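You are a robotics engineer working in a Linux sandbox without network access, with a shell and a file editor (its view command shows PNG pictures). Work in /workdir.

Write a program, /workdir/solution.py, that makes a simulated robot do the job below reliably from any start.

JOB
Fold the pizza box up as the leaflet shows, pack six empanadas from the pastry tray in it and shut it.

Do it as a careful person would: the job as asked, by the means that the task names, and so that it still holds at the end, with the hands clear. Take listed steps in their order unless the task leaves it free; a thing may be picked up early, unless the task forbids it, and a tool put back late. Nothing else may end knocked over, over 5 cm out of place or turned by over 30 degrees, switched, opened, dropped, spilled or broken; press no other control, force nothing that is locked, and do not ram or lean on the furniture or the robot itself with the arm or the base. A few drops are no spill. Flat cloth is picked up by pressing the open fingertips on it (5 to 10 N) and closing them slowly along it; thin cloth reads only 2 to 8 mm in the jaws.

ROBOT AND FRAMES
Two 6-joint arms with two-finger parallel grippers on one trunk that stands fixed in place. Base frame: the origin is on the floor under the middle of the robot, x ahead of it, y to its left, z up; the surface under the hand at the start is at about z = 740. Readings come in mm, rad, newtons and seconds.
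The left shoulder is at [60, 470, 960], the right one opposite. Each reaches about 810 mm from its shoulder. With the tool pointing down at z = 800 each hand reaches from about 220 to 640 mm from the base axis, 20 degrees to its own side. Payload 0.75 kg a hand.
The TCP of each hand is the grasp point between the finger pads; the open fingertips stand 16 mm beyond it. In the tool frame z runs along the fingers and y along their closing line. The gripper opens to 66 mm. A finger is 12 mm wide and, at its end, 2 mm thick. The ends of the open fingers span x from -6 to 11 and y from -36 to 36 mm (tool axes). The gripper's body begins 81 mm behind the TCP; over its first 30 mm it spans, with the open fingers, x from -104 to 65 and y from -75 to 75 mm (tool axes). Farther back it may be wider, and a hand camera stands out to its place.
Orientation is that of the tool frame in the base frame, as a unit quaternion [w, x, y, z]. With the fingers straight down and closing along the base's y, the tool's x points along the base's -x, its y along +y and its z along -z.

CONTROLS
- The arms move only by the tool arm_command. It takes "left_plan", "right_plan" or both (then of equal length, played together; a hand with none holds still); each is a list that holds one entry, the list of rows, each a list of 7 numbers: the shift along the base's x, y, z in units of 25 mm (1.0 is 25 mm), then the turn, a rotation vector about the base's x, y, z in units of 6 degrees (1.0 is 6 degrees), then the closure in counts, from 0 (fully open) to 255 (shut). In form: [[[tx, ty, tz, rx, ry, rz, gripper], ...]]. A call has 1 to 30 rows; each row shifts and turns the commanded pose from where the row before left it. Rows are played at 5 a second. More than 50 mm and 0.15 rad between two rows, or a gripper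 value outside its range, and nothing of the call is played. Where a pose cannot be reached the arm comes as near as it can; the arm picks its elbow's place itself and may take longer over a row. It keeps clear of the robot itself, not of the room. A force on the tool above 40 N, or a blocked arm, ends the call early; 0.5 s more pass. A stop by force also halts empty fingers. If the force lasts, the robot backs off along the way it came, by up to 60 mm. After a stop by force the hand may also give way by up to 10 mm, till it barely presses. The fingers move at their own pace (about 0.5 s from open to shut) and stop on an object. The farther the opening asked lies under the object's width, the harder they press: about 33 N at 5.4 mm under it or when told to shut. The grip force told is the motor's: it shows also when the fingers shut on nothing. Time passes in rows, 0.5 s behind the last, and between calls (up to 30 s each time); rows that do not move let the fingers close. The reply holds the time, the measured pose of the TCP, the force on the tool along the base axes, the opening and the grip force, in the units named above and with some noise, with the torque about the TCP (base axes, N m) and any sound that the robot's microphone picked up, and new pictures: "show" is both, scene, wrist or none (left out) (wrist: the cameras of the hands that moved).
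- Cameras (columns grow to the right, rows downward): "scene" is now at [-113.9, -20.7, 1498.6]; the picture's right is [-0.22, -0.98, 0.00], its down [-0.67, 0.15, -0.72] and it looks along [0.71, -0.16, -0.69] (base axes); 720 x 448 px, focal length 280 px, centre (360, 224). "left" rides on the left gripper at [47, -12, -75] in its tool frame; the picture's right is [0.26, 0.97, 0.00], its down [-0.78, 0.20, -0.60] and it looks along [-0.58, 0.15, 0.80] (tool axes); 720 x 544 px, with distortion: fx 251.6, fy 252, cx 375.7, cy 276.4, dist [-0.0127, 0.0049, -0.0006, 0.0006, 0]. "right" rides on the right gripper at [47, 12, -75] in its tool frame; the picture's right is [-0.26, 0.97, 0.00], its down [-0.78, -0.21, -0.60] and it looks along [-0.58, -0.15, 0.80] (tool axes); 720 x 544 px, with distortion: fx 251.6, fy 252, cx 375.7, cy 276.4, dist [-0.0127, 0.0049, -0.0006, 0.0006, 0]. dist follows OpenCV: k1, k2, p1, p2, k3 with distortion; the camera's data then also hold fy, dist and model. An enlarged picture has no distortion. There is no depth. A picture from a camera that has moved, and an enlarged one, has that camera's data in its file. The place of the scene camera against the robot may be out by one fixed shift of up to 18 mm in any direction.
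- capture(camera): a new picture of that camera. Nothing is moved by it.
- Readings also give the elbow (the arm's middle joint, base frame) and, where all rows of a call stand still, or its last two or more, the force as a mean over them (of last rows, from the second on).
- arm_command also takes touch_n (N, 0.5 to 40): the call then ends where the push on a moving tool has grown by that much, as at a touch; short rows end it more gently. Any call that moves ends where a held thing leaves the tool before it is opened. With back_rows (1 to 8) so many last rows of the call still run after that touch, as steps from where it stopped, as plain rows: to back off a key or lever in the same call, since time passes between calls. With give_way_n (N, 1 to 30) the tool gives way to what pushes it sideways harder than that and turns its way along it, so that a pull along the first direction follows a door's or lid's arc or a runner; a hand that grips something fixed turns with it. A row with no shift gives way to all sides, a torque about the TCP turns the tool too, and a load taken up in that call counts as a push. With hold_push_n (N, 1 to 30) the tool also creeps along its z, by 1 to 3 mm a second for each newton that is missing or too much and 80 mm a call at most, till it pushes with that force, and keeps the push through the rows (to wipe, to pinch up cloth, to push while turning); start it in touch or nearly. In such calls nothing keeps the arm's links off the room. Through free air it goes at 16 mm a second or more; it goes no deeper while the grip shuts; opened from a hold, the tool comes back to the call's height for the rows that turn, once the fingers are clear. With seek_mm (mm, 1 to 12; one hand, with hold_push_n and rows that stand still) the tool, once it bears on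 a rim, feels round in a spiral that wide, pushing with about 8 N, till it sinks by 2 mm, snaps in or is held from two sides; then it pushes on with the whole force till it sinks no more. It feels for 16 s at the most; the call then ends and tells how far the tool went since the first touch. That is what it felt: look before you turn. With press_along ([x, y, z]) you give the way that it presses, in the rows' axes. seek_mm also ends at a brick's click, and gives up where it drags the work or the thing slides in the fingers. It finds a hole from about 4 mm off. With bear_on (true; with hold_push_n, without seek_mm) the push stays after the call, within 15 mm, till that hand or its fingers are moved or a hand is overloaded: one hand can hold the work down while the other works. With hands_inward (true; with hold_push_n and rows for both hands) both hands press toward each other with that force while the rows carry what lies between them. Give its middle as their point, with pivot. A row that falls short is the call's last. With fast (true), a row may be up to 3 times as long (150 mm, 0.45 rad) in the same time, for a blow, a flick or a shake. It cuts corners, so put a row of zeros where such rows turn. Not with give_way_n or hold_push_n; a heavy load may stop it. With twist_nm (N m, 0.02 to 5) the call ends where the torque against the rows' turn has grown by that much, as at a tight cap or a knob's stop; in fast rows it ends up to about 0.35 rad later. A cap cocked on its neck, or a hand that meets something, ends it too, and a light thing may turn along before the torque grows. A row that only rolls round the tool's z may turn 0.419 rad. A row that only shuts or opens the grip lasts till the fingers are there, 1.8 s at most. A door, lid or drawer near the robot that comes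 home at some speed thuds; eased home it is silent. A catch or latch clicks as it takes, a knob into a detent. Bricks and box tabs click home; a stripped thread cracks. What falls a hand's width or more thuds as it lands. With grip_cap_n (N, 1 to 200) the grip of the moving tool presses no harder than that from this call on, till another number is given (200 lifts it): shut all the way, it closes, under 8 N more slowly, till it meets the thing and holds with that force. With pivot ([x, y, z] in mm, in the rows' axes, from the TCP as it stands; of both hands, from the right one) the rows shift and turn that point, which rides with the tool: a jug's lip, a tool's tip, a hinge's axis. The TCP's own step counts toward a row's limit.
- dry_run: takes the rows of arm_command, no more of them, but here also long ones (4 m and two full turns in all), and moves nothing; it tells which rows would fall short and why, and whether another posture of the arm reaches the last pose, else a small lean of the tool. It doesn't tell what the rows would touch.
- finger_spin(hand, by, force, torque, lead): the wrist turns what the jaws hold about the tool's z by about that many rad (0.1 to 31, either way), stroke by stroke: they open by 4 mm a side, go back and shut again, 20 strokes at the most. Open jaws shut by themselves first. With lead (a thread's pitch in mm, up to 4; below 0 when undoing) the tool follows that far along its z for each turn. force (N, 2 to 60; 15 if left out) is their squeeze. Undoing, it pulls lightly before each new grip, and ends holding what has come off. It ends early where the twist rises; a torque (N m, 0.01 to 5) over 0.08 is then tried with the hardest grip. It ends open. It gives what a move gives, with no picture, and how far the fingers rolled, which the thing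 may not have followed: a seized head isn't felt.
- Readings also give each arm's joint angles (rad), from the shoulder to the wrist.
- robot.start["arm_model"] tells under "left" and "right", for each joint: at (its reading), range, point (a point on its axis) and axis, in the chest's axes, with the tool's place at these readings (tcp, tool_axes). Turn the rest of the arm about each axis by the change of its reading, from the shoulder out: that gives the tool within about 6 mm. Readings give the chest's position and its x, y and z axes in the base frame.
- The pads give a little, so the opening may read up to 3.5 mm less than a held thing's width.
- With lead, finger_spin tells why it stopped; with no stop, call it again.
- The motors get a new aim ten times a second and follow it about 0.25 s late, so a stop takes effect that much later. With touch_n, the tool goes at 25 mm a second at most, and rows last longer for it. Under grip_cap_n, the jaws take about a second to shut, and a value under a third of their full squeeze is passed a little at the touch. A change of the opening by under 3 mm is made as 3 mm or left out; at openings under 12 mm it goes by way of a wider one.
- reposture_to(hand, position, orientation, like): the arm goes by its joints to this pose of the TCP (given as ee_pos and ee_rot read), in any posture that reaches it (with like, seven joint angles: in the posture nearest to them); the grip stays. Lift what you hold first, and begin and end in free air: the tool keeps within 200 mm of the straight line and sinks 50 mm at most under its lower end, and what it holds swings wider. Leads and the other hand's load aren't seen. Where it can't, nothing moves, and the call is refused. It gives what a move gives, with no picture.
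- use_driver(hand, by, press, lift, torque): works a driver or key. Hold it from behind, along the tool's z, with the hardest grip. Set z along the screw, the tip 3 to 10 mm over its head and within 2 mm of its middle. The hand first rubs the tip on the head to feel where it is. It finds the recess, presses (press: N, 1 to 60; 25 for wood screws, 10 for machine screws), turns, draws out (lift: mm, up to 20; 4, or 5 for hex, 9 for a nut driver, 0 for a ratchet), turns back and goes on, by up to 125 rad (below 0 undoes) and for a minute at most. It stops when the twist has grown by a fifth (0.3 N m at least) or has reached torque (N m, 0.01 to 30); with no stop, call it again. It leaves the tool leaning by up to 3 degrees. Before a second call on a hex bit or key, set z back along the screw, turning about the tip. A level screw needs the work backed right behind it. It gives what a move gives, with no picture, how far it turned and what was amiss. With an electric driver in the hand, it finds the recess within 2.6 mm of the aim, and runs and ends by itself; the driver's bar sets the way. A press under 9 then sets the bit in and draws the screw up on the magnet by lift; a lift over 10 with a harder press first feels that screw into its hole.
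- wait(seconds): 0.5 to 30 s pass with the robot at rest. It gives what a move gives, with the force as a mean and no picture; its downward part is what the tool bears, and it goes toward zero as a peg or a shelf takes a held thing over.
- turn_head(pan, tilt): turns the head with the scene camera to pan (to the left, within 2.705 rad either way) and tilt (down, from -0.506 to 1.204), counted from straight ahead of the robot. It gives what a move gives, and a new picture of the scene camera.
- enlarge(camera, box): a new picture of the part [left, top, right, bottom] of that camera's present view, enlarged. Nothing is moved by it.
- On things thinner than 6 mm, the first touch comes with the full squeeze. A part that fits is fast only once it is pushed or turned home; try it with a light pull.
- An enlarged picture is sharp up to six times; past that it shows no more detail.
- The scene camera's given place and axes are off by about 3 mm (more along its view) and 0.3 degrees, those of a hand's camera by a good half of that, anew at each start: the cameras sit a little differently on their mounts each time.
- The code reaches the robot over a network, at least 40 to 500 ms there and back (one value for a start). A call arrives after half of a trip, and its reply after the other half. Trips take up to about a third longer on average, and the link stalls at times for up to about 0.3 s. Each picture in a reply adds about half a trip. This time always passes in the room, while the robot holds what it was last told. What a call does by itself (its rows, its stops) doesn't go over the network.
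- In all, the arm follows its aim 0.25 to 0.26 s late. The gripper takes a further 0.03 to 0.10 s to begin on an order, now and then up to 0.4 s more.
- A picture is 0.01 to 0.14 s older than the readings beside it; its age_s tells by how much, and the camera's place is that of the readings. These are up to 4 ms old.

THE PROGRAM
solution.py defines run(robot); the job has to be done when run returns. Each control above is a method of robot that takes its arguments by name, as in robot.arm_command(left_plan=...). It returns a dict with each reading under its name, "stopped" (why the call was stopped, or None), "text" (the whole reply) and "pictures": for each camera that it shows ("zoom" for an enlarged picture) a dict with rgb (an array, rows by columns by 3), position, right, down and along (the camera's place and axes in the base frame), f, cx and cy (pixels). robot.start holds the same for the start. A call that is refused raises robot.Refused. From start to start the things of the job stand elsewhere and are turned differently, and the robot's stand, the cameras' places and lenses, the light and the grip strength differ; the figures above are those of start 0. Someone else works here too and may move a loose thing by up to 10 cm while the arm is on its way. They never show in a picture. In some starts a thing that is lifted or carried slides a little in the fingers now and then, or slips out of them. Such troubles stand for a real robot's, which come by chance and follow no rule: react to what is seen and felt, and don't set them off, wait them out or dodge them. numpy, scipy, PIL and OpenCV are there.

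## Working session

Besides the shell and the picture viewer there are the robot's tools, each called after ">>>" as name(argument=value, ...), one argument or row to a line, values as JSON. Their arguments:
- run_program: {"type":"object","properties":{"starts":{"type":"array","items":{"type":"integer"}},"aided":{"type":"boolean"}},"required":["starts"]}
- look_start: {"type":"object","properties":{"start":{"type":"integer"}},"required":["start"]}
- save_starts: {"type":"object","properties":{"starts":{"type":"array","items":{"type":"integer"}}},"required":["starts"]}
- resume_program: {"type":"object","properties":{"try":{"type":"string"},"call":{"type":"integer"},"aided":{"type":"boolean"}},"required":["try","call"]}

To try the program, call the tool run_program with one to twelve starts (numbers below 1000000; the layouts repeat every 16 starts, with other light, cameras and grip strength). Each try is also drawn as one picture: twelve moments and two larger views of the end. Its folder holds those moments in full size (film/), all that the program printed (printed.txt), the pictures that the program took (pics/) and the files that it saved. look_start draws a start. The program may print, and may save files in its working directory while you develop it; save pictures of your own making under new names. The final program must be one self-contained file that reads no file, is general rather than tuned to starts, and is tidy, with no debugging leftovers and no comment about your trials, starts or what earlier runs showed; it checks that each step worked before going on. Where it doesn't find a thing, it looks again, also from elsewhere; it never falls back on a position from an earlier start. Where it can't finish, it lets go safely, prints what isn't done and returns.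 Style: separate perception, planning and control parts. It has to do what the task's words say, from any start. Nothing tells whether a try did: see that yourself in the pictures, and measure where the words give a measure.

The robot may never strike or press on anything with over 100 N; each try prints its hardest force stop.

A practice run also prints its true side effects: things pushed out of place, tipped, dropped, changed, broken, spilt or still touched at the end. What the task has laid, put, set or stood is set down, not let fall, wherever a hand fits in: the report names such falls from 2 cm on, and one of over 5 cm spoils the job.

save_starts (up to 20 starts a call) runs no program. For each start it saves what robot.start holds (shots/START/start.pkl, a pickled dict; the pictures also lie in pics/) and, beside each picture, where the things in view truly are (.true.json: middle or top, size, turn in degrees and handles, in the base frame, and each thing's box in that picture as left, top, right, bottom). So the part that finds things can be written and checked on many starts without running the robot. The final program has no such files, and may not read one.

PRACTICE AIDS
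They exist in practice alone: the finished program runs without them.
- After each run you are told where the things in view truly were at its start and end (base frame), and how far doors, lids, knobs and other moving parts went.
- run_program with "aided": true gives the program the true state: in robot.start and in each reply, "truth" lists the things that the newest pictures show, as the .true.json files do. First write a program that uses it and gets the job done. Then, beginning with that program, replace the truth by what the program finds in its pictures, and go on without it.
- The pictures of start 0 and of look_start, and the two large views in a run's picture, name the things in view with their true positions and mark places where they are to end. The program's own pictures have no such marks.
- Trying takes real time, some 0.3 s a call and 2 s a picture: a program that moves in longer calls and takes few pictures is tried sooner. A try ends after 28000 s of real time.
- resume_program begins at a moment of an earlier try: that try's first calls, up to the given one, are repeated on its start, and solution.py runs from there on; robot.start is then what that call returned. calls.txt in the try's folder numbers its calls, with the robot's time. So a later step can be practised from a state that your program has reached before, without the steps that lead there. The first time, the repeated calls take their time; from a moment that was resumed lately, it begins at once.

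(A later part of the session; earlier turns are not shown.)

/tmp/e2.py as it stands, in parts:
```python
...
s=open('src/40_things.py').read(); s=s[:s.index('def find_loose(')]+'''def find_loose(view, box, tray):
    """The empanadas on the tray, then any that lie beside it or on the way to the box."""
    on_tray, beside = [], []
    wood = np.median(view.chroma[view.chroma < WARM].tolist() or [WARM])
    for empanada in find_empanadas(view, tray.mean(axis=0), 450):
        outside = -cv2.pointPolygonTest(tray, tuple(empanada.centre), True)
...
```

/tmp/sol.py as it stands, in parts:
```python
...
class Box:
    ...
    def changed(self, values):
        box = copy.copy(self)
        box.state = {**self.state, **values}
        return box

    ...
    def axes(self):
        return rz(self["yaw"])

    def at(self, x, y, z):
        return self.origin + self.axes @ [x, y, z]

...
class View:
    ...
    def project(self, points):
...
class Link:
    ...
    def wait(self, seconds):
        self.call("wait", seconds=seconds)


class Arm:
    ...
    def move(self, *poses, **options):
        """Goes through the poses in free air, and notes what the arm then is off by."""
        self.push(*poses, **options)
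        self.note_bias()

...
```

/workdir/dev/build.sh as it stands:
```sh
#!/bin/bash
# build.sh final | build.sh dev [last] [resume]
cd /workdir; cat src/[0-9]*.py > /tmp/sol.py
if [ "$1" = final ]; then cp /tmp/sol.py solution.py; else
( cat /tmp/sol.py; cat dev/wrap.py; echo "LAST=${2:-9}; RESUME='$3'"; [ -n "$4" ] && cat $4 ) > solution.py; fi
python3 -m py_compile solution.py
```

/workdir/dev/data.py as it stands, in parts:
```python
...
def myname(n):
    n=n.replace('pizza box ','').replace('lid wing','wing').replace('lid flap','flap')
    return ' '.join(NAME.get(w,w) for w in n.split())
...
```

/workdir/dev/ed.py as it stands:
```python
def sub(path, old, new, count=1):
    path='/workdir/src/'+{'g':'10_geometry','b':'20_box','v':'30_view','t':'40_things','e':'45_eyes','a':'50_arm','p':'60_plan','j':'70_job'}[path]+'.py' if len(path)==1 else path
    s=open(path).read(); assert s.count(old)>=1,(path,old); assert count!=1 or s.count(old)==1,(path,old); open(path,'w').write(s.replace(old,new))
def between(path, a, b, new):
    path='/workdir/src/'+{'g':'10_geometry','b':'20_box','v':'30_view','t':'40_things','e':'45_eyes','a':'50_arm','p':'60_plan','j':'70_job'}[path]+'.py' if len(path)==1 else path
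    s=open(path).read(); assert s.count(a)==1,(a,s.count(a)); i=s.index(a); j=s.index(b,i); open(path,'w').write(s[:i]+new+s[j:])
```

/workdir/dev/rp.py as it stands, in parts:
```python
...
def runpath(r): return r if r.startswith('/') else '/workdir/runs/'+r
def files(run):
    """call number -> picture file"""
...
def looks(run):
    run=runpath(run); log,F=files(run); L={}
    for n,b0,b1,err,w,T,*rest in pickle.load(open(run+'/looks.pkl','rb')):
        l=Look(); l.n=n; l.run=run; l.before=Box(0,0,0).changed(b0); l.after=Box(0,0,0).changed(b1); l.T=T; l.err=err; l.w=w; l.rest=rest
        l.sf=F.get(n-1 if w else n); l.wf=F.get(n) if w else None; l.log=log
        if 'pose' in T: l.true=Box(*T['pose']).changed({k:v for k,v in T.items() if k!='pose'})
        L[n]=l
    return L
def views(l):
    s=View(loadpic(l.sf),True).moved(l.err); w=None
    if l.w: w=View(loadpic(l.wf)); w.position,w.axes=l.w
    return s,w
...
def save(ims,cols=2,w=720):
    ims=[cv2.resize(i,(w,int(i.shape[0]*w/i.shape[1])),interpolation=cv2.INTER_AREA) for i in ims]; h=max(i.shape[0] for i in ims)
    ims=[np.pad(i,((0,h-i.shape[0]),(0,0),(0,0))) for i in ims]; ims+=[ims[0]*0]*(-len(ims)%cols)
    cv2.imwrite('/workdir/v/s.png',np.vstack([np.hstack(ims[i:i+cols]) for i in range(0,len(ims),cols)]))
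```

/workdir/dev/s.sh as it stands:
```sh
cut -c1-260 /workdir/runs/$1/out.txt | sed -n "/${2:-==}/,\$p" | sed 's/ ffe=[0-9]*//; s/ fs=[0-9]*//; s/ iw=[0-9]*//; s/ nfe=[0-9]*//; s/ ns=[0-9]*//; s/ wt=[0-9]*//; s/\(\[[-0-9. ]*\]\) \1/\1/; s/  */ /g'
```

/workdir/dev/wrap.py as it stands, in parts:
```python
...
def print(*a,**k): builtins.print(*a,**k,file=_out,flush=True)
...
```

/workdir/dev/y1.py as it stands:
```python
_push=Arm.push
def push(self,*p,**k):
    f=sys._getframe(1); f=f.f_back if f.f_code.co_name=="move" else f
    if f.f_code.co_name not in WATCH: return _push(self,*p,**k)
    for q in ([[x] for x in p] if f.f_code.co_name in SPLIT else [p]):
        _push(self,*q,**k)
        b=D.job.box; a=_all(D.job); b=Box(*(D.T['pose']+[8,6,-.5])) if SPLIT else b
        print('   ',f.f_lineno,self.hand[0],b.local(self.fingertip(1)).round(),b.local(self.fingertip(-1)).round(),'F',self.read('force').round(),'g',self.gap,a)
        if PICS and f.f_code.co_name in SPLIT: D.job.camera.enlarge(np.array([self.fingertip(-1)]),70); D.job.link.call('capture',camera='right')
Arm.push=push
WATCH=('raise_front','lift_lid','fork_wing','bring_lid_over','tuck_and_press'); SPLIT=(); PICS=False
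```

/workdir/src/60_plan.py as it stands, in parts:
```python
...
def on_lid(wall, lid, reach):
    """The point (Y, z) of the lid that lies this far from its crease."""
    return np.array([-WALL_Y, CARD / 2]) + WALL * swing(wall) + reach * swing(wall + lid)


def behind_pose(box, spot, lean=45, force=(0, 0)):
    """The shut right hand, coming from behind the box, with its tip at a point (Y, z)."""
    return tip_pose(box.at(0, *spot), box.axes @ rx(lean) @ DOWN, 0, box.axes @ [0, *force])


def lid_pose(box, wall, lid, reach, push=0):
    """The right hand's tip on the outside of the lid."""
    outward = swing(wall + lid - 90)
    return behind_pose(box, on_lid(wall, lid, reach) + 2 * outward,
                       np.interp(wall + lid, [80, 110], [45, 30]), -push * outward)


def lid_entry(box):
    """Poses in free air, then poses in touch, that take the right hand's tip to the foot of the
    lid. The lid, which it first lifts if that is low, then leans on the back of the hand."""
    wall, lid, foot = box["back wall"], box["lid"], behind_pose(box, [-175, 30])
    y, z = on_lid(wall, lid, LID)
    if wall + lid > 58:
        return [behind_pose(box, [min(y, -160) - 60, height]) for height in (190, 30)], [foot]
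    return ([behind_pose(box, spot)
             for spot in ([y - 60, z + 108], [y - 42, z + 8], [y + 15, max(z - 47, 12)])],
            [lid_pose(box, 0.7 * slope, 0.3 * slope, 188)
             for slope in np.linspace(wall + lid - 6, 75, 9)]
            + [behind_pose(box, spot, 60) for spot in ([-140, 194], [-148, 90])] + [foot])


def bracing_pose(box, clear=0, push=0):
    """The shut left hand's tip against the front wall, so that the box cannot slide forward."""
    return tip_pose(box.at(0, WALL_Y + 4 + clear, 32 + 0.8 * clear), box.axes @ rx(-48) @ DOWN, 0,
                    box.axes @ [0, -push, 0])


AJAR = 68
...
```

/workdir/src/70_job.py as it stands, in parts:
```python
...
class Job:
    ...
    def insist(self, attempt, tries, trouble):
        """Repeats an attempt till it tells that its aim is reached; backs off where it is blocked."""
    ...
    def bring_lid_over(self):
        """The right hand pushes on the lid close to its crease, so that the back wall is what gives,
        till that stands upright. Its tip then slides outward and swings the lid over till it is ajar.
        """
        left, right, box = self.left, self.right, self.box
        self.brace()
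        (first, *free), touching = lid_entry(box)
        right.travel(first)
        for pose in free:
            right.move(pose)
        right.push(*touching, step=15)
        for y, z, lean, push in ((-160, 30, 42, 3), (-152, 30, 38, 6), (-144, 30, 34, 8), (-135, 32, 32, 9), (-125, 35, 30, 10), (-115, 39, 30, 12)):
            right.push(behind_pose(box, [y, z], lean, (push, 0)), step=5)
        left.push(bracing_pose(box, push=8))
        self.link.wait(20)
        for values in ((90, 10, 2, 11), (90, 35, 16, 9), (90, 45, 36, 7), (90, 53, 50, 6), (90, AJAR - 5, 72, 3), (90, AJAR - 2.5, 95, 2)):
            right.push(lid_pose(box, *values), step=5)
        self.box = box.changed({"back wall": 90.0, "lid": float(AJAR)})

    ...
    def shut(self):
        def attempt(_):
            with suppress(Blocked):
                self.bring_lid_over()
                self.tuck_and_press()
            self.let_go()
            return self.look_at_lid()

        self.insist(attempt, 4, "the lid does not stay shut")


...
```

```bash
cd /workdir && cat > dev/t.sh <<'EOF'
bash /workdir/dev/s.sh $1 "${2:-^==}" | sed -E 's/(ffe|nfe)=[0-9]+ //g; s/ g 0\.[0-9]//; s/\] \[[^]]*\] F/] F/; s/\.( |\])/\1/g' | cut -c1-170
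EOF
bash dev/t.sh 102_start49
```

```text
== shutting the lid
 1981 r [ 1 -408 71] F [ 1 -1 2] fbe=81 fw=95 f=50 fw=90 l=17 nbe=80 nw=98 [ 409.4 -202.9 -2.3]
 1981 r [ 0 -348 17] F [ 2 -1 1] fbe=81 fw=95 f=50 fw=90 l=18 nbe=80 nw=98 [ 409.4 -202.9 -2.3]
 1982 r [ -0 -178 31] F [-3 -1 2] bw=5 fbe=81 fw=95 f=51 fw=90 l=74 nbe=80 nw=98 [ 409.7 -200.7 -2.3]
 1984 r [ -2 -164 30] F [ 3 -5 0] bw=7 fbe=81 fw=95 f=51 fw=90 l=80 nbe=80 nw=98 [ 410 -200.3 -2.1]
 1984 r [ -2 -155 32] F [ 2 -7 -2] bw=9 fbe=81 fw=95 f=51 fw=90 l=94 nbe=81 nw=98 [ 410.7 -198.3 -2.3]
 1984 r [ -0 -150 33] F [ -2 -14 1] bw=9 fbe=85 fw=95 f=51 fw=90 l=94 nbe=85 nw=98 [ 414 -193.3 -2.6]
 1984 r [ 2 -145 35] F [ -2 -18 2] bw=11 fbe=95 fw=95 f=51 fw=90 l=94 nbe=93 nw=98 [ 417 -189.3 -3.1]
 1984 r [ 6 -138 38] F [ -5 -24 4] bw=16 fbe=115 fw=95 f=51 fw=90 l=93 nbe=110 nw=98 [ 420 -185.7 -3.1]
 1984 r [ 4 -111 49] F [-1 -6 2] bw=45 fbe=115 fw=95 f=51 fw=90 l=109 nbe=167 nw=98 [ 418.3 -186.7 -3.3]
 1985 l [ 5 118 30] F [ 2 10 0] bw=49 fbe=115 fw=95 f=51 fw=90 l=114 nbe=172 nw=98 [ 414 -198.3 -1.5]
 1988 r [ -2 -106 59] F [ 1 -0 -1] bw=44 fbe=115 fw=95 f=51 fw=90 l=113 nbe=170 nw=98 [ 411.7 -209.3 -1.3]
 1988 r [ -5 -100 62] F [-1 -1 -3] bw=42 fbe=115 fw=95 f=51 fw=90 l=114 nbe=170 nw=102 [ 411.3 -209.7 -1.3]
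 1988 r [ -6 -87 74] F [-0 -1 -3] bw=41 fbe=115 fw=95 f=51 fw=90 l=111 nbe=170 nw=102 [ 411.3 -210 -1.3]
 1988 r [ -5 -74 79] F [ 1 -1 -2] bw=42 fbe=115 fw=95 f=51 fw=90 l=111 nbe=170 nw=102 [ 411.3 -210.3 -1.3]
 1988 r [ -3 -51 84] F [-5 -3 2] bw=44 fbe=115 fw=95 f=51 fw=90 l=112 nbe=170 nw=102 [ 411.3 -210.3 -1.3]
 1988 r [ -3 -29 89] F [-3 -1 2] bw=45 fbe=115 fw=95 f=51 fw=90 l=113 nbe=170 nw=102 [ 411.3 -210.3 -1.3]
 over bw=45 fbe=115 fw=95 f=51 fw=90 l=113 nbe=170 nw=102 [ 411.3 -210.3 -1.3]
 1994 l [ -0 184 91] F [ 4 -4 -2] bw=45 fbe=115 fw=100 f=51 fw=89 l=113 nbe=170 nw=102 [ 411.3 -210.7 -1.3]
 look#46 416,-207,-1 e[4.5 4 0.5] s0.52 w0.54 [-1.2 -1.3 -0.9] bw=43/45 l=114/113 f=50/51 
 look#55 415,-206,-1 e[3.5 4.3 0.7] s0.45 bw=26/39 l=70/71 WRONG
 1981 r [ 1 -218 31] F [-1 1 2] bw=26 fbe=104 fw=100 f=51 fw=89 l=71 nbe=104 nw=98 [ 411.3 -210.7 -1.3]
 1982 r [ -2 -176 29] F [ 3 -2 -3] bw=26 fbe=104 fw=100 f=51 fw=89 l=71 nbe=104 nw=98 [ 411.3 -210.7 -1.3]
 1984 r [ -1 -159 30] F [ 3 -3 -4] bw=26 fbe=104 fw=100 f=51 fw=89 l=71 nbe=104 nw=98 [ 411.3 -210.3 -1.3]
 1984 r [ -1 -153 30] F [ 4 -5 -2] bw=37 fbe=104 fw=100 f=51 fw=90 l=71 nbe=104 nw=98 [ 411.3 -208.7 -1.3]
 1984 r [ 1 -147 33] F [ 2 -11 3] bw=41 fbe=104 fw=100 f=51 fw=90 l=71 nbe=104 nw=98 [ 413.7 -205.3 -1.3]
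 1984 r [ 3 -140 37] F [ -3 -15 8] bw=48 fbe=104 fw=100 f=51 fw=90 l=70 nbe=103 nw=98 [ 415.7 -202.3 -1.3]
 1984 r [ 5 -127 45] F [ -7 -15 13] bw=64 fbe=106 fw=100 f=51 fw=90 l=60 nbe=104 nw=98 [ 417.3 -200.7 -1.3]
 1984 r [ 5 -107 51] F [ 0 -4 3] bw=89 fbe=104 fw=100 f=51 fw=90 l=60 nbe=104 nw=98 [ 417.3 -200.7 -1.3]
 1985 l [ 6 118 30] F [ 0 12 -4] bw=91 fbe=104 fw=100 f=51 fw=90 l=60 nbe=104 nw=98 [ 417 -203.7 -1 ]
 1988 r [ -1 -103 59] F [ 3 1 -1] bw=86 fbe=111 fw=100 f=53 fw=90 l=79 nbe=91 nw=98 [ 414 -217.7 -1 ]
 1988 r [ -6 -100 59] F [-1 -0 -4] bw=86 fbe=111 fw=100 f=53 fw=90 l=82 nbe=90 nw=98 [ 414 -218 -1]
 1988 r [ -6 -85 72] F [-0 0 -4] bw=86 fbe=111 fw=100 f=53 fw=90 l=82 nbe=90 nw=98 [ 414 -218 -1]
 1988 r [ -3 -72 77] F [-1 -1 -3] bw=86 fbe=111 fw=100 f=53 fw=90 l=82 nbe=90 nw=98 [ 414 -218 -1]
 1988 r [ -2 -50 82] F [-4 -2 2] bw=86 fbe=111 fw=100 f=53 fw=90 l=82 nbe=90 nw=98 [ 414 -218 -1]
 1988 r [ -3 -27 88] F [-4 -1 2] bw=86 fbe=111 fw=100 f=53 fw=90 l=82 nbe=90 nw=98 [ 414 -218 -1]
 over bw=86 fbe=111 fw=100 f=53 fw=90 l=82 nbe=90 nw=98 [ 414 -218 -1]
 1994 l [ -1 183 93] F [ 5 -5 -2] bw=86 fbe=111 fw=95 f=53 fw=89 l=81 nbe=90 nw=98 [ 414 -218.3 -1 ]
 look#97 418,-210,-1 e[4 8.7 0.4] s0.56 w0.55 [-2.9 4 1.2] bw=79/86 l=88/81 f=50/53 WRONG
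 2002 l [-43 148 80] F [-5 6 2] bw=86 fbe=90 fw=95 f=53 fw=89 l=81 nbe=90 nw=98 [ 414.1 -218.3 -1 ]
 2002 l [-40 128 83] F [-4 6 0] bw=86 fbe=90 fw=95 f=53 fw=89 l=81 nbe=90 nw=98 [ 414.1 -218.3 -1 ]
 2002 l [-40 122 83] F [-5 7 0] bw=86 fbe=90 fw=95 f=53 fw=89 l=81 nbe=90 nw=98 [ 414.1 -218.3 -1 ]
 2005 l [-40 109 74] F [-2 4 1] bw=86 fbe=89 fw=95 f=68 fw=89 l=81 nbe=89 nw=98 [ 414.1 -218.3 -1 ]
 2005 l [-40 103 71] F [-5 10 1] bw=86 fbe=89 fw=95 f=75 fw=89 l=82 nbe=89 nw=98 [ 413.8 -220.6 -0.6]
 2005 l [-41 95 66] F [-6 11 2] bw=86 fbe=89 fw=95 f=77 fw=89 l=82 nbe=89 nw=98 [ 414.4 -227.2 0.2]
 2005 l [-41 89 66] F [-6 10 1] bw=86 fbe=89 fw=95 f=77 fw=89 l=83 nbe=89 nw=98 [ 414.8 -232.6 0.6]
 2007 r [ -2 -25 78] F [-4 -2 3] bw=86 fbe=89 fw=95 f=77 fw=89 l=83 nbe=89 nw=98 [ 414.8 -232.6 0.6]
 2007 r [ -2 -24 74] F [-3 -5 10] bw=86 fbe=89 fw=95 f=77 fw=89 l=83 nbe=89 nw=98 [ 414.8 -232.6 0.6]
 2007 r [ -2 -23 74] F [-8 -9 22] bw=88 fbe=89 fw=95 f=79 fw=89 l=81 nbe=89 nw=98 [ 415.6 -232.4 0.7]
 stop#118 right hand): the force on the tool passed its limit at 40 N tuck_and_press:2007
 look#131 422,-241,2 e[ 5.3 -2.6 0.2] s0.37 bw=92/86 l=72/78 
 look#132 422,-240,2 e[ 5.3 -2.4 0.2] s0.43 bw=92/86 l=73/78 
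 look#133 422,-239,1 e[ 5.2 -0.7 -0.1] s0.57 bw=89/86 l=75/78 
 1981 r [ -3 -217 28] F [-4 1 2] bw=86 fbe=89 fw=95 f=63 fw=90 l=78 nbe=89 nw=98 [ 416.6 -241.2 1.3]
 1982 r [ -1 -178 32] F [ 4 -2 -3] bw=86 fbe=89 fw=95 f=63 fw=90 l=78 nbe=89 nw=98 [ 416.6 -241.2 1.3]
 1984 r [ -1 -160 31] F [ 4 -2 -4] bw=86 fbe=89 fw=95 f=63 fw=90 l=78 nbe=89 nw=98 [ 416.6 -241.2 1.3]
 1984 r [ -2 -150 30] F [ 5 -2 -3] bw=86 fbe=89 fw=95 f=63 fw=90 l=78 nbe=89 nw=98 [ 416.6 -241.2 1.3]
 1984 r [ -3 -138 31] F [ 4 -2 -4] bw=86 fbe=89 fw=95 f=63 fw=90 l=78 nbe=89 nw=98 [ 416.6 -241.2 1.3]
 1984 r [ -4 -128 32] F [ 4 0 -3] bw=86 fbe=89 fw=95 f=63 fw=90 l=78 nbe=89 nw=98 [ 416.6 -241.2 1.3]
 1984 r [ -3 -118 36] F [ 3 -1 -3] bw=86 fbe=89 fw=95 f=63 fw=90 l=78 nbe=89 nw=98 [ 416.6 -241.2 1.3]
 1984 r [ -3 -113 38] F [ 3 -8 -0] bw=90 fbe=92 fw=95 f=63 fw=90 l=78 nbe=92 nw=98 [ 416.6 -240.2 1.3]
 1985 l [ 5 116 35] F [-1 13 -5] bw=91 fbe=97 fw=95 f=64 fw=90 l=78 nbe=97 nw=98 [ 418.2 -241.4 0.6]
 1988 r [ -6 -115 49] F [ 1 -9 -5] bw=91 fbe=104 fw=95 f=66 fw=90 l=77 nbe=104 nw=97 [ 416.6 -244.2 -0.1]
 1988 r [ -2 -114 58] F [ -1 -13 -5] bw=91 fbe=106 fw=95 f=67 fw=90 l=77 nbe=106 nw=97 [ 418.8 -245 1 ]
 1988 r [ 1 -109 72] F [ -0 -20 -3] bw=91 fbe=113 fw=95 f=71 fw=90 l=76 nbe=113 nw=97 [ 422.2 -243 0.5]
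 1988 r [ 5 -104 76] F [ -1 -27 0] bw=91 fbe=116 fw=95 f=73 fw=90 l=76 nbe=116 nw=97 [ 425.8 -239.4 0.4]
 1988 r [ 15 -101 80] F [ -0 -30 -0] bw=92 fbe=118 fw=95 f=73 fw=91 l=76 nbe=119 nw=97 [ 433.4 -236.6 1.9]
 stop#169 right hand): the arm was blocked; the commanded pose is now th bring_lid_over:1988
 look#182 425,-260,3 e[ 4.6 -3.1 0.4] s0.38 bw=92/85 l=77/73 
 look#183 426,-258,3 e[ 5.1 -1.8 0.2] s0.40 bw=90/85 l=79/73 
 look#184 425,-253,3 e[4.1 3.4 0.5] s0.64 bw=84/85 l=74/73 
 1981 r [ 1 -218 28] F [-4 1 2] bw=85 fbe=90 fw=95 f=63 fw=89 l=73 nbe=90 nw=97 [ 420.6 -256.4 2.4]
 1982 r [ -1 -176 31] F [ 4 -1 -3] bw=85 fbe=90 fw=95 f=63 fw=89 l=73 nbe=90 nw=97 [ 420.6 -256.4 2.4]
 1984 r [ -2 -158 34] F [ 4 -2 -3] bw=85 fbe=90 fw=95 f=63 fw=89 l=73 nbe=90 nw=97 [ 420.6 -256.4 2.4]
 1984 r [ -3 -147 33] F [ 5 -1 -4] bw=85 fbe=90 fw=95 f=63 fw=89 l=73 nbe=90 nw=97 [ 420.6 -256.4 2.4]
 1984 r [ -3 -137 32] F [ 5 -1 -3] bw=85 fbe=90 fw=95 f=63 fw=89 l=73 nbe=90 nw=97 [ 420.6 -256.4 2.4]
 1984 r [ -4 -127 34] F [ 5 -0 -2] bw=85 fbe=90 fw=95 f=63 fw=89 l=73 nbe=90 nw=97 [ 420.7 -256.3 2.3]
 1984 r [ -3 -119 39] F [ 5 -2 -4] bw=85 fbe=90 fw=95 f=63 fw=89 l=73 nbe=90 nw=97 [ 420.7 -256.3 2.3]
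 1984 r [ -4 -111 40] F [ 5 -6 0] bw=90 fbe=91 fw=95 f=63 fw=90 l=75 nbe=91 nw=97 [ 420.7 -252.7 2.3]
 1985 l [ 2 119 32] F [5 2 0] bw=91 fbe=94 fw=95 f=63 fw=90 l=75 nbe=94 nw=97 [ 420.7 -252.7 2.3]
 1988 r [ -3 -111 53] F [ 1 -7 -6] bw=91 fbe=100 fw=95 f=63 fw=90 l=75 nbe=100 nw=97 [ 421 -255.3 2.6]
 1988 r [ -5 -111 59] F [ 5 -10 -4] bw=91 fbe=105 fw=95 f=63 fw=90 l=75 nbe=105 nw=97 [ 420 -256 2.1]
 1988 r [ 0 -105 73] F [ -1 -18 -4] bw=91 fbe=113 fw=95 f=65 fw=90 l=74 nbe=113 nw=97 [ 424.7 -254.3 1.8]
 1988 r [ 4 -100 79] F [ 0 -26 1] bw=92 fbe=116 fw=95 f=68 fw=90 l=74 nbe=116 nw=97 [ 428.3 -251 1.8]
 1988 r [ 9 -98 83] F [ -1 -31 -0] bw=91 fbe=118 fw=95 f=69 fw=90 l=74 nbe=118 nw=97 [ 432.7 -249.3 2.4]
 stop#220 right hand): the arm was blocked; the commanded pose is now th bring_lid_over:1988
 look#233 435,-252,5 e[3.5 8.5 0.7] s0.37 bw=78/85 l=80/74 WRONG
 look#234 436,-255,5 e[4.7 5 0 ] s0.50 bw=80/85 l=80/74 
FAILED Failure('the lid does not stay shut') ['shut:2028', 'insist:2111', 'insist:1579'] bw=85 fbe=91 fw=95 f=63 fw=89 l=74 nbe=91 nw=97 [ 431 -260.1 4.6]
END real 987 cpu 85
```

```bash
cd /workdir && python3 - <<'EOF'
import sys; sys.path.insert(0,'dev')
from ed import *
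sub('p','behind_pose(box, [-175, 30])','behind_pose(box, [-182, 12])')
sub('p','for height in (190, 30)]','for height in (190, 20)]')
sub('p','''+ [behind_pose(box, spot, 60) for spot in ([-140, 194], [-148, 90])] + [foot])''','''+ [behind_pose(box, spot, 60) for spot in ([-140, 194], [-155, 90])] + [foot])''')
between('j','''        for y, z, lean, push in ((-160, 30''','''        self.box = box.changed({"back wall": 90.0, "lid": float(AJAR)})''','''        right.push(behind_pose(box, [-161, 12], 45, (6, 0)), step=5)
        left.push(bracing_pose(box, push=6))
        for wall in (15, 30, 45, 60, 75, 90):
            right.push(lid_pose(box, wall, max(35, 82 - wall), 4 + wall / 6, 9), step=5)
        self.link.wait(20)
        for values in ((90, 45, 36, 8), (90, 53, 50, 6), (90, AJAR - 5, 72, 3), (90, AJAR - 2.5, 95, 2)):
            right.push(lid_pose(box, *values), step=5)
''')
sub('j','self.insist(attempt, 4, "the lid does not stay shut")','self.insist(attempt, 1, "the lid does not stay shut")')
EOF
bash dev/build.sh dev 8 /workdir/runs/100_start49/ck7.pkl dev/y1.py
```

```text
(no output)
```

>>> resume_program(
  try="100_start49",
  call=1242,
  aided=true,
)

```text
start 49: the program ran to its end; ended at 2817 s after 92 calls; force stops 0; side effects: none; picture: runs/103_start49/film.png
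truly, at the start (base frame, mm): pizza box middle [456.0, -303.0, 741.0], turned -180.0 degrees; empanada middle [372.0, 192.0, 758.0], turned 6.0 degrees; pizza box inside top [456.0, -304.0, 743.0], turned -180.0 degrees; empanada middle [377.0, 109.0, 758.0], turned 2.0 degrees; empanada middle [498.0, 33.0, 758.0], turned 1.0 degrees; empanada middle [488.0, 199.0, 758.0], turned 0.0 degrees; empanada middle [493.0, 116.0, 758.0], turned 7.0 degrees; empanada middle [382.0, 26.0, 758.0], turned 8.0 degrees; pizza box front wall middle [455.0, -166.0, 741.0], turned to -0.0 degrees (shut 90.0, open 0.0); pizza box left side middle [607.0, -303.0, 741.0], turned to 0.0 degrees (shut 90.0, open 0.0); pizza box back wall middle [456.0, -439.0, 741.0], turned to -0.0 degrees (shut 90.0, open 0.0); pizza box wall top middle [455.0, -139.0, 741.0], turned to -0.0 degrees (shut 90.0, open 0.0); pizza box right side middle [304.0, -303.0, 741.0], turned to 0.0 degrees (shut 90.0, open 0.0); pizza box inner wall middle [455.0, -111.0, 741.0], turned to 0.0 degrees (shut 90.0, open 0.0); pizza box left front ear middle [606.0, -165.0, 741.0], turned to 0.0 degrees (shut 90.0, open 0.0); pizza box left back ear middle [607.0, -438.0, 741.0], turned to 0.0 degrees (shut 90.0, open 0.0)
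truly, at the end (base frame, mm): pizza box middle [407.0, -213.0, 741.0], turned 177.0 degrees; empanada middle [452.0, -273.0, 757.0], turned 12.0 degrees; pizza box inside top [407.0, -215.0, 743.0], turned 177.0 degrees; empanada middle [350.0, -264.0, 757.0], turned -18.0 degrees; empanada middle [456.0, -221.0, 757.0], turned 0.0 degrees; empanada middle [355.0, -214.0, 757.0], turned -3.0 degrees; empanada middle [460.0, -159.0, 757.0], turned -1.0 degrees; empanada middle [358.0, -155.0, 757.0], turned -1.0 degrees
truly, parts that move: pizza box front wall turns from 90 (shut) to 0 (open) degrees: -0 at the start, -0 to 90.5 on the way, 89.5 at the end; pizza box left side turns from 90 (shut) to 0 (open) degrees: 0 at the start, 0 to 90.2 on the way, 88.8 at the end; pizza box back wall turns from 90 (shut) to 0 (open) degrees: -0 at the start, -0 to 79.9 on the way, 58.5 at the end; pizza box wall top turns from 90 (shut) to 0 (open) degrees: -0 at the start, -0 to 83.7 on the way, 83.7 at the end; pizza box right side turns from 90 (shut) to 0 (open) degrees: 0 at the start, 0 to 89.9 on the way, 88.8 at the end; pizza box inner wall turns from 90 (shut) to 0 (open) degrees: 0 at the start, 0 to 95.5 on the way, 95.4 at the end; pizza box left front ear turns from 90 (shut) to 0 (open) degrees: 0 at the start, 0 to 0 on the way, 0 at the end; pizza box left back ear turns from 90 (shut) to 0 (open) degrees: 0 at the start, 0 to 146.5 on the way, 146.5 at the end
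```

```bash
cd /workdir && bash dev/t.sh $(ls runs | tail -1)
```

```text
== shutting the lid
 1981 r [ 2 -409 72] F [ 0 -1 2] fbe=81 fw=95 f=50 fw=90 l=17 nbe=80 nw=98 [ 409.4 -202.9 -2.3]
 1981 r [ 0 -348 17] F [ 2 -1 1] fbe=81 fw=95 f=50 fw=90 l=17 nbe=80 nw=98 [ 409.4 -202.9 -2.3]
 1982 r [ 1 -184 12] F [-4 -1 3] bw=5 fbe=81 fw=95 f=51 fw=90 l=70 nbe=80 nw=98 [ 409.7 -200.7 -2.3]
 1983 r [ -3 -162 12] F [ 4 -6 -0] bw=6 fbe=81 fw=95 f=51 fw=90 l=78 nbe=80 nw=98 [ 409.7 -199.7 -2.3]
 1984 l [ 1 115 37] F [ 3 5 -5] bw=6 fbe=81 fw=95 f=51 fw=90 l=78 nbe=80 nw=98 [ 410 -199.3 -2.1]
 1986 r [ -3 -161 20] F [ 4 -7 -7] bw=15 fbe=81 fw=95 f=51 fw=90 l=69 nbe=80 nw=98 [ 409.7 -199.7 -2.3]
 1986 r [ -5 -159 33] F [ 3 -8 -6] bw=25 fbe=82 fw=95 f=51 fw=90 l=62 nbe=81 nw=98 [ 409 -200.7 -2.6]
 1986 r [ -3 -148 49] F [ 3 -6 -2] bw=27 fbe=82 fw=95 f=51 fw=90 l=82 nbe=82 nw=98 [ 410 -199.7 -2.6]
 1986 r [ -1 -141 61] F [ 0 -11 2] bw=31 fbe=101 fw=95 f=51 fw=90 l=82 nbe=98 nw=98 [ 410 -199.7 -2.6]
 1986 r [ 1 -123 69] F [-0 -8 4] bw=49 fbe=146 fw=95 f=51 fw=90 l=77 nbe=140 nw=98 [ 410 -199.7 -2.6]
 1986 r [ -1 -101 68] F [-2 -4 4] bw=65 fbe=146 fw=95 f=51 fw=90 l=83 nbe=167 nw=98 [ 408.7 -200.7 -2.8]
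 1989 r [ -6 -87 73] F [-0 -3 -2] bw=72 fbe=146 fw=95 f=51 fw=90 l=79 nbe=168 nw=98 [ 408 -202.3 -3.1]
 1989 r [ -5 -74 78] F [ 0 -2 -2] bw=74 fbe=146 fw=95 f=51 fw=90 l=78 nbe=168 nw=102 [ 408 -202.7 -3.1]
 1989 r [ -2 -51 85] F [-4 -2 2] bw=78 fbe=146 fw=95 f=51 fw=90 l=78 nbe=168 nw=102 [ 408 -202.7 -3.1]
 1989 r [ -3 -29 91] F [-4 -2 2] bw=80 fbe=146 fw=95 f=51 fw=90 l=78 nbe=168 nw=102 [ 408 -202.7 -3.1]
 over bw=80 fbe=146 fw=95 f=51 fw=90 l=78 nbe=168 nw=102 [ 408 -202.7 -3.1]
 1995 l [ 2 184 90] F [ 5 -4 -2] bw=80 fbe=146 fw=99 f=51 fw=89 l=78 nbe=168 nw=102 [ 408 -203.3 -3.1]
 look#44 411,-210,-3 e[ 3.4 -6.3 0.4] s0.48 w0.43 [ 1 -0.3 0 ] bw=90/80 l=101/78 f=33/51 WRONG
 2003 l [-40 150 91] F [-4 6 1] bw=80 fbe=146 fw=99 f=51 fw=89 l=78 nbe=170 nw=102 [ 408 -203.3 -3.1]
 2003 l [-41 133 93] F [-5 6 0] bw=80 fbe=146 fw=99 f=51 fw=89 l=78 nbe=170 nw=102 [ 408 -203.3 -3.1]
 2003 l [-39 126 97] F [-5 7 1] bw=80 fbe=146 fw=99 f=51 fw=89 l=78 nbe=170 nw=102 [ 408 -203.3 -3.1]
 2006 l [-40 111 74] F [-3 7 1] bw=80 fbe=146 fw=99 f=71 fw=89 l=78 nbe=170 nw=102 [ 408 -203.3 -3.1]
 2006 l [-41 105 70] F [-0 5 -1] bw=79 fbe=146 fw=99 f=81 fw=89 l=78 nbe=170 nw=102 [ 408 -203.3 -3.1]
 2006 l [-41 98 66] F [-4 10 0] bw=79 fbe=146 fw=99 f=92 fw=89 l=78 nbe=170 nw=102 [ 408 -203.3 -3.1]
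 2006 l [-41 93 64] F [-4 10 0] bw=79 fbe=146 fw=99 f=100 fw=89 l=78 nbe=170 nw=102 [ 408 -203.3 -3.1]
 2008 r [ -0 -26 83] F [ 0 -2 10] bw=67 fbe=146 fw=99 f=88 fw=89 l=93 nbe=170 nw=102 [ 408 -203.3 -3.1]
 2008 r [ -0 -26 78] F [-1 -4 13] bw=66 fbe=146 fw=99 f=89 fw=89 l=97 nbe=170 nw=102 [ 408 -203.3 -3.1]
 2008 r [ -0 -25 72] F [-1 -4 14] bw=66 fbe=146 fw=99 f=92 fw=89 l=101 nbe=170 nw=103 [ 408 -203.3 -3.1]
 2008 r [ -0 -23 65] F [ 3 -2 10] bw=66 fbe=146 fw=99 f=90 fw=89 l=105 nbe=170 nw=110 [ 408 -203.3 -3.1]
 2009 l [-38 163 104] F [ 6 -6 -2] bw=66 fbe=146 fw=99 f=63 fw=89 l=106 nbe=170 nw=111 [ 408 -203.3 -3.1]
 2011 r [10 27 60] F [ -4 -16 20] bw=66 fbe=146 fw=99 f=69 fw=90 l=106 nbe=172 nw=132 [ 408 -203.6 -3 ]
 2012 r [ -2 -0 148] F [-0 -0 -3] bw=57 fbe=146 fw=99 f=63 fw=90 l=85 nbe=172 nw=102 [ 407 -206.3 -3.1]
 tucked bw=57 fbe=146 fw=99 f=63 fw=90 l=85 nbe=172 nw=102 [ 407 -206.3 -3.1]
 look#88 409,-239,-3 e[ 1.8 -25.3 0.4] s0.39 bw=91/58 l=88/85 WRONG
 look#89 409,-239,-3 e[ 1.9 -25.3 0.3] s0.47 bw=90/58 l=88/85 WRONG
CK8 call 90 t 2816 real 353 bw=58 fbe=146 fw=99 f=63 fw=90 l=85 nbe=172 nw=102 [ 406.8 -213.4 -3 ]
DONE ([(48, -57, 17, 15, 0), (-54, -54, 17, -14, 0), (50, -5, 17, 3, 0), (-52, -3, 17, 0, 0), (50, 57, 17, 2, 0), (-52, 56, 17, 2, 0)], [])
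END real 355 cpu 18
```

```bash
cd /workdir && for r in runs/094_start*; do grep -h -E "^  (holding|lifted)" $r/out.txt | head -2 | grep -oE " (bw|l)=[-0-9]+" | tr '\n' ' '; echo; done; python3 - <<'EOF'
import sys; sys.path.insert(0,'dev')
from ed import *
between('j','''        right.push(behind_pose(box, [-161, 12]''','''        self.box = box.changed({"back wall": 90.0, "lid": float(AJAR)})''','''        for wall in range(10, 81, 10):
            pose = crease_pose(box, wall)
            for _ in range(4):
                right.move(pose, step=5)
                left.move(bracing_pose(box, push=5))
                lag = pose.point - right.pose.point + left.pose.point - left.goal.point
                if lag @ box.axes[:, 1] < 2:
                    break
        right.push(lid_pose(box, 90, 40, 12, 8), step=5)
        self.link.wait(20)
        for values in ((90, 45, 24, 7), (90, 50, 36, 6), (90, 55, 50, 5), (90, AJAR - 7, 72, 3), (90, AJAR - 2.5, 95, 2)):
            right.move(lid_pose(box, *values), step=5)
            left.move(bracing_pose(box))
''')
sub('p','''def lid_entry(box):''','''def crease_pose(box, wall):
    """The right hand's tip pushing level against the crease between back wall and lid."""
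    return behind_pose(box, on_lid(wall, 0, 0) + [np.interp(wall, [40, 80], [1, -2]), 4],
                       np.interp(wall, [40, 70], [45, 30]), (7, 0))


def lid_entry(box):''')
EOF
bash dev/build.sh dev 8 /workdir/runs/100_start49/ck7.pkl dev/y1.py
```

```text
 l=16  l=2 
 l=40  l=15 

 l=38  l=13 
 l=13  l=-2 
 l=40  l=14 
 l=16  l=2 
 l=37  l=14 
 l=27  l=9 

 l=42  l=16 
 l=40  l=14 
```

>>> resume_program(
  try="100_start49",
  call=1242,
  aided=true,
)

```text
start 49: the program ran to its end; ended at 2814 s after 110 calls; force stops 0; side effects: none; picture: runs/104_start49/film.png
truly, at the start (base frame, mm): pizza box middle [456.0, -303.0, 741.0], turned -180.0 degrees; empanada middle [372.0, 192.0, 758.0], turned 6.0 degrees; pizza box inside top [456.0, -304.0, 743.0], turned -180.0 degrees; empanada middle [377.0, 109.0, 758.0], turned 2.0 degrees; empanada middle [498.0, 33.0, 758.0], turned 1.0 degrees; empanada middle [488.0, 199.0, 758.0], turned 0.0 degrees; empanada middle [493.0, 116.0, 758.0], turned 7.0 degrees; empanada middle [382.0, 26.0, 758.0], turned 8.0 degrees; pizza box front wall middle [455.0, -166.0, 741.0], turned to -0.0 degrees (shut 90.0, open 0.0); pizza box left side middle [607.0, -303.0, 741.0], turned to 0.0 degrees (shut 90.0, open 0.0); pizza box back wall middle [456.0, -439.0, 741.0], turned to -0.0 degrees (shut 90.0, open 0.0); pizza box wall top middle [455.0, -139.0, 741.0], turned to -0.0 degrees (shut 90.0, open 0.0); pizza box right side middle [304.0, -303.0, 741.0], turned to 0.0 degrees (shut 90.0, open 0.0); pizza box inner wall middle [455.0, -111.0, 741.0], turned to 0.0 degrees (shut 90.0, open 0.0); pizza box left front ear middle [606.0, -165.0, 741.0], turned to 0.0 degrees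 (shut 90.0, open 0.0); pizza box left back ear middle [607.0, -438.0, 741.0], turned to 0.0 degrees (shut 90.0, open 0.0)
truly, at the end (base frame, mm): pizza box middle [402.0, -204.0, 741.0], turned -180.0 degrees; empanada middle [451.0, -261.0, 757.0], turned 15.0 degrees; pizza box inside top [402.0, -206.0, 743.0], turned -180.0 degrees; empanada middle [347.0, -256.0, 757.0], turned -16.0 degrees; empanada middle [452.0, -210.0, 757.0], turned 3.0 degrees; empanada middle [352.0, -208.0, 757.0], turned -4.0 degrees; empanada middle [453.0, -149.0, 757.0], turned 2.0 degrees; empanada middle [351.0, -150.0, 757.0], turned 2.0 degrees; pizza box right lid wing middle [283.0, -332.0, 871.0], turned to 97.9 degrees (shut 90.0, open 0.0); pizza box lid middle [402.0, -352.0, 869.0], turned to 68.9 degrees (shut 90.0, open 0.0); pizza box lid flap middle [402.0, -327.0, 987.0], turned to 50.8 degrees (shut 90.0, open 0.0)
truly, parts that move: pizza box front wall turns from 90 (shut) to 0 (open) degrees: -0 at the start, -0 to 90.6 on the way, 89.4 at the end; pizza box left side turns from 90 (shut) to 0 (open) degrees: 0 at the start, 0 to 90.2 on the way, 88.8 at the end; pizza box back wall turns from 90 (shut) to 0 (open) degrees: -0 at the start, -0 to 51.4 on the way, 39.2 at the end; pizza box wall top turns from 90 (shut) to 0 (open) degrees: -0 at the start, -0 to 83.7 on the way, 83.7 at the end; pizza box right side turns from 90 (shut) to 0 (open) degrees: 0 at the start, 0 to 89.9 on the way, 88.9 at the end; pizza box inner wall turns from 90 (shut) to 0 (open) degrees: 0 at the start, 0 to 95.5 on the way, 95.4 at the end; pizza box left front ear turns from 90 (shut) to 0 (open) degrees: 0 at the start, 0 to 0 on the way, 0 at the end; pizza box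 left back ear turns from 90 (shut) to 0 (open) degrees: 0 at the start, 0 to 131.1 on the way, 131.1 at the end
```

```bash
cd /workdir && bash dev/t.sh $(ls runs | tail -1) | sed -E 's/ (fw|nw)=[0-9]+//g'
```

```text
== shutting the lid
 1987 r [ 2 -409 72] F [ 0 -1 2] fbe=81 f=50 l=17 nbe=80 [ 409.4 -202.9 -2.3]
 1987 r [ 0 -348 17] F [ 2 -1 1] fbe=81 f=50 l=17 nbe=80 [ 409.4 -202.9 -2.3]
 1988 r [ 1 -184 12] F [-4 -1 3] bw=5 fbe=81 f=51 l=70 nbe=80 [ 409.7 -200.7 -2.3]
 1992 r [ -3 -161 15] F [ 2 -7 -0] bw=7 fbe=81 f=51 l=77 nbe=80 [ 410 -198.3 -2.6]
 1993 l [ 3 117 36] F [ 6 2 -6] bw=7 fbe=81 f=51 l=77 nbe=80 [ 410 -197.7 -2.6]
 1992 r [ -1 -161 14] F [ 0 -11 0] bw=7 fbe=81 f=51 l=78 nbe=80 [ 410.7 -197.7 -2.3]
 1993 l [ 5 117 36] F [ 5 4 -5] bw=7 fbe=81 f=51 l=78 nbe=80 [ 411.7 -197.7 -2.3]
 1992 r [ -0 -161 15] F [ -2 -11 0] bw=7 fbe=81 f=51 l=78 nbe=80 [ 411.7 -197.7 -2.3]
 1993 l [ 5 117 36] F [ 7 8 -2] bw=7 fbe=81 f=51 l=78 nbe=80 [ 411.7 -197.7 -2.3]
 1992 r [ -0 -161 15] F [ -0 -13 -0] bw=7 fbe=81 f=51 l=78 nbe=80 [ 411.7 -197.7 -2.3]
 1993 l [ 3 117 36] F [ 0 14 -0] bw=7 fbe=81 f=51 l=78 nbe=80 [ 411 -197.7 -2.1]
 1992 r [ 0 -159 18] F [ 1 -15 -2] bw=12 fbe=81 f=51 l=78 nbe=80 [ 411 -197.7 -2.1]
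 1993 l [ 2 117 36] F [-2 16 0] bw=12 fbe=81 f=51 l=78 nbe=80 [ 410.7 -197.3 -1.8]
 1992 r [ 1 -157 22] F [ -1 -14 -2] bw=16 fbe=81 f=51 l=78 nbe=80 [ 410.7 -196.7 -1.8]
 1993 l [ 2 117 36] F [-2 19 0] bw=16 fbe=81 f=51 l=78 nbe=80 [ 410.7 -197 -1.8]
 1992 r [ 1 -157 23] F [ 2 -16 -2] bw=17 fbe=81 f=51 l=78 nbe=80 [ 410.7 -197 -1.8]
 1993 l [ 6 115 39] F [ 3 17 2] bw=17 fbe=82 f=51 l=89 nbe=81 [ 413 -199.3 -2.6]
 1992 r [ 5 -154 35] F [ 4 -16 1] bw=17 fbe=84 f=51 l=89 nbe=85 [ 413 -199.3 -2.6]
 1993 l [ 4 115 36] F [ 6 16 4] bw=18 fbe=86 f=51 l=89 nbe=87 [ 412 -199.3 -2.1]
 1992 r [ 2 -151 40] F [ 2 -20 3] bw=20 fbe=101 f=51 l=89 nbe=98 [ 412 -199.3 -2.1]
 1993 l [ 2 115 35] F [ 5 16 2] bw=21 fbe=105 f=51 l=89 nbe=101 [ 411.7 -199.3 -1.8]
 1992 r [ 3 -146 46] F [ 1 -24 8] bw=26 fbe=125 f=51 l=87 nbe=119 [ 411.3 -199 -1.8]
 1993 l [ -0 116 33] F [ 5 15 3] bw=27 fbe=128 f=51 l=87 nbe=122 [ 411.3 -198.7 -1.8]
 1992 r [ 3 -145 47] F [ 1 -27 13] bw=28 fbe=130 f=51 l=87 nbe=123 [ 411.3 -198.7 -1.8]
 1993 l [ -2 116 32] F [ 0 20 5] bw=28 fbe=131 f=51 l=87 nbe=124 [ 411 -198.3 -1.5]
 1992 r [ -4 -123 48] F [ -2 -11 8] bw=51 fbe=131 f=51 l=114 nbe=172 [ 403 -204 -1]
 1993 l [-13 110 29] F [-1 20 5] bw=51 fbe=131 f=51 l=114 nbe=172 [ 403 -204.3 -1 ]
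 1992 r [ -2 -125 48] F [ 1 -6 3] bw=51 fbe=131 f=51 l=114 nbe=172 [ 401.7 -208.3 0.3]
 1993 l [-16 106 30] F [-5 9 1] bw=51 fbe=131 f=51 l=114 nbe=172 [ 401.7 -208.3 0.3]
 1992 r [ -4 -121 52] F [ 2 -1 -2] bw=47 fbe=131 f=51 l=113 nbe=171 [ 401.7 -209.7 0.3]
 1993 l [ -1 111 35] F [-4 5 1] bw=47 fbe=131 f=51 l=113 nbe=171 [ 401.7 -209.7 0.3]
 1997 r [ -6 -107 55] F [ 1 -2 -0] bw=47 fbe=131 f=51 l=113 nbe=171 [ 401.7 -205 0.3]
 2000 r [ -7 -98 61] F [-0 -1 -3] bw=44 fbe=131 f=51 l=112 nbe=170 [ 401.3 -204.7 0.3]
 2001 l [ -0 126 2] F [-2 -0 8] bw=44 fbe=131 f=51 l=112 nbe=170 [ 401.3 -204.7 0.3]
 2000 r [ -1 -86 74] F [-0 -2 -2] bw=42 fbe=131 f=51 l=109 nbe=170 [ 402 -204.3 0 ]
 2001 l [ -1 125 3] F [ 4 -3 -2] bw=42 fbe=131 f=51 l=109 nbe=170 [ 402 -204.3 0 ]
 2000 r [ 1 -73 81] F [-0 -2 -4] bw=42 fbe=131 f=51 l=108 nbe=170 [ 402 -204.3 0 ]
 2001 l [ -3 117 22] F [-1 0 -4] bw=42 fbe=131 f=51 l=108 nbe=170 [ 402 -204.3 0 ]
 2000 r [ 3 -49 90] F [-1 -2 -2] bw=44 fbe=131 f=51 l=109 nbe=170 [ 402 -204.3 0 ]
 2001 l [ -0 113 35] F [ 5 -6 -4] bw=44 fbe=131 f=51 l=109 nbe=170 [ 402 -204.3 0 ]
 2000 r [ -0 -27 93] F [-3 -2 2] bw=44 fbe=131 f=51 l=111 nbe=170 [ 402 -204.3 0 ]
 2001 l [ -0 115 33] F [ 4 -4 -4] bw=44 fbe=131 f=51 l=111 nbe=170 [ 402 -204.3 0 ]
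 over bw=44 fbe=131 f=51 l=111 nbe=170 [ 402 -204.3 0 ]
 2007 l [ 7 178 121] F [ 4 -5 -3] bw=45 fbe=131 f=51 l=111 nbe=170 [ 402 -204.3 0 ]
 look#98 406,-200,0 e[3.9 4.4 0.4] s0.54 w0.48 [-1.2 -1.7 -0.8] bw=39/45 l=121/111 f=46/51 WRONG
 look#107 406,-197,0 e[3.8 7.5 0.3] s0.42 bw=94/39 l=85/69 WRONG
CK8 call 108 t 2813 real 363 bw=39 fbe=131 f=51 l=69 nbe=103 [ 401.7 -204.1 -0 ]
DONE ([(49, -57, 17, 15, 0), (-55, -52, 17, -15, 0), (50, -6, 17, 3, 0), (-50, -4, 17, -3, 0), (51, 55, 17, 2, 0), (-51, 54, 17, 2, 0)], [])
END real 364 cpu 16
```

```bash
cd /workdir && grep -E "^ +19(8[78]|92)" runs/104_start49/out.txt | sed -E 's/.*g 0.[0-9]//' | head -16; cd dev; python3 - <<'EOF'
from rp import *
for r in ('104_start49',):
    log,F=files(runpath(r))
    for n,(name,k,rep,P) in enumerate(log[:60]):
        T={myname(t['name'])+'':t for t in rep.get('truth',[]) if 'now' in t}
        if name=='capture' and n%3==0: print(n+1,{a:T[a]['now'] for a in T if 'back' in a or 'side' in a or a=='lid'},[ (t['centre'],t.get('tilt')) for t in rep['truth'] if t['name']=='pizza box'])
ims=[]
for r in ('100_start49','100_start50'):
    L=looks(r); k=[k for k in sorted(L) if 560<k<660 and L[k].wf and 'left' in L[k].wf][0]
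    for f in (L[k].sf,): 
        s,_=views(L[k]); c=s.project(L[k].after.at(0,-115,15)); im=cv2.imread(f); x,y=c.astype(int); ims.append(cv2.resize(im[max(0,y-130):y+130,x-110:x+110],None,fx=3,fy=3,interpolation=cv2.INTER_CUBIC))
save(ims,2,640)
EOF
```

```text
 fbe=81 ffe=90 fs=90 fw=95 f=50 fw=90 iw=96 l=17 nbe=80 nfe=90 ns=90 nw=98 wt=84 [ 409.4 -202.9   -2.3]
 fbe=81 ffe=90 fs=90 fw=95 f=50 fw=90 iw=96 l=17 nbe=80 nfe=90 ns=90 nw=98 wt=84 [ 409.4 -202.9   -2.3]
 bw=5 fbe=81 ffe=90 fs=90 fw=95 f=51 fw=90 iw=96 l=70 nbe=80 nfe=90 ns=90 nw=98 wt=84 [ 409.7 -200.7   -2.3]
 bw=7 fbe=81 ffe=90 fs=90 fw=95 f=51 fw=90 iw=96 l=77 nbe=80 nfe=90 ns=90 nw=98 wt=84 [ 410.  -198.3   -2.6]
 bw=7 fbe=81 ffe=90 fs=90 fw=95 f=51 fw=90 iw=96 l=78 nbe=80 nfe=90 ns=90 nw=98 wt=84 [ 410.7 -197.7   -2.3]
 bw=7 fbe=81 ffe=90 fs=90 fw=95 f=51 fw=90 iw=96 l=78 nbe=80 nfe=90 ns=90 nw=98 wt=84 [ 411.7 -197.7   -2.3]
 bw=7 fbe=81 ffe=90 fs=90 fw=95 f=51 fw=90 iw=96 l=78 nbe=80 nfe=90 ns=90 nw=98 wt=84 [ 411.7 -197.7   -2.3]
 bw=12 fbe=81 ffe=90 fs=90 fw=95 f=51 fw=90 iw=96 l=78 nbe=80 nfe=90 ns=90 nw=98 wt=84 [ 411.  -197.7   -2.1]
 bw=16 fbe=81 ffe=90 fs=90 fw=95 f=51 fw=90 iw=96 l=78 nbe=80 nfe=91 ns=90 nw=98 wt=84 [ 410.7 -196.7   -1.8]
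 bw=17 fbe=81 ffe=90 fs=90 fw=95 f=51 fw=90 iw=96 l=78 nbe=80 nfe=91 ns=90 nw=98 wt=84 [ 410.7 -197.    -1.8]
 bw=17 fbe=84 ffe=90 fs=90 fw=95 f=51 fw=91 iw=96 l=89 nbe=85 nfe=91 ns=90 nw=98 wt=84 [ 413.  -199.3   -2.6]
 bw=20 fbe=101 ffe=90 fs=90 fw=95 f=51 fw=91 iw=96 l=89 nbe=98 nfe=91 ns=90 nw=98 wt=84 [ 412.  -199.3   -2.1]
 bw=26 fbe=125 ffe=90 fs=90 fw=95 f=51 fw=91 iw=96 l=87 nbe=119 nfe=91 ns=90 nw=98 wt=84 [ 411.3 -199.    -1.8]
 bw=28 fbe=130 ffe=90 fs=90 fw=95 f=51 fw=91 iw=96 l=87 nbe=123 nfe=91 ns=90 nw=98 wt=84 [ 411.3 -198.7   -1.8]
 bw=51 fbe=131 ffe=90 fs=90 fw=95 f=51 fw=90 iw=95 l=114 nbe=172 nfe=91 ns=90 nw=98 wt=84 [ 403. -204.   -1.]
 bw=51 fbe=131 ffe=90 fs=90 fw=95 f=51 fw=90 iw=95 l=114 nbe=172 nfe=91 ns=90 nw=98 wt=84 [ 401.7 -208.3    0.3]
10 {'lid': 17.4} [([409.0, -203.0, 741.0], 0)]
13 {'back wall': 4.8, 'lid': 70.5, 'far back ear': 81.1, 'near back ear': 80.2} [([410.0, -201.0, 741.0], 0)]
19 {'back wall': 6.8, 'lid': 77.6, 'near back ear': 80.2, 'far back ear': 81.1} [([411.0, -198.0, 742.0], 0)]
25 {'back wall': 6.8, 'lid': 77.5, 'near back ear': 80.2, 'far back ear': 81.1} [([412.0, -198.0, 741.0], 0)]
31 {'back wall': 11.6, 'lid': 77.5, 'near back ear': 80.2, 'far back ear': 81.1} [([411.0, -198.0, 741.0], 0)]
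37 {'back wall': 15.9, 'lid': 77.5, 'near back ear': 80.3, 'far back ear': 81.2} [([411.0, -197.0, 742.0], 0)]
43 {'back wall': 17.4, 'lid': 89.1, 'far back ear': 84.2, 'near back ear': 84.8} [([413.0, -199.0, 743.0], 1)]
49 {'back wall': 21.1, 'lid': 88.6, 'near back ear': 101.0, 'far back ear': 104.9} [([412.0, -199.0, 741.0], 0)]
55 {'back wall': 27.7, 'lid': 87.1, 'near back ear': 123.3, 'far back ear': 129.6} [([411.0, -199.0, 741.0], 0)]
```

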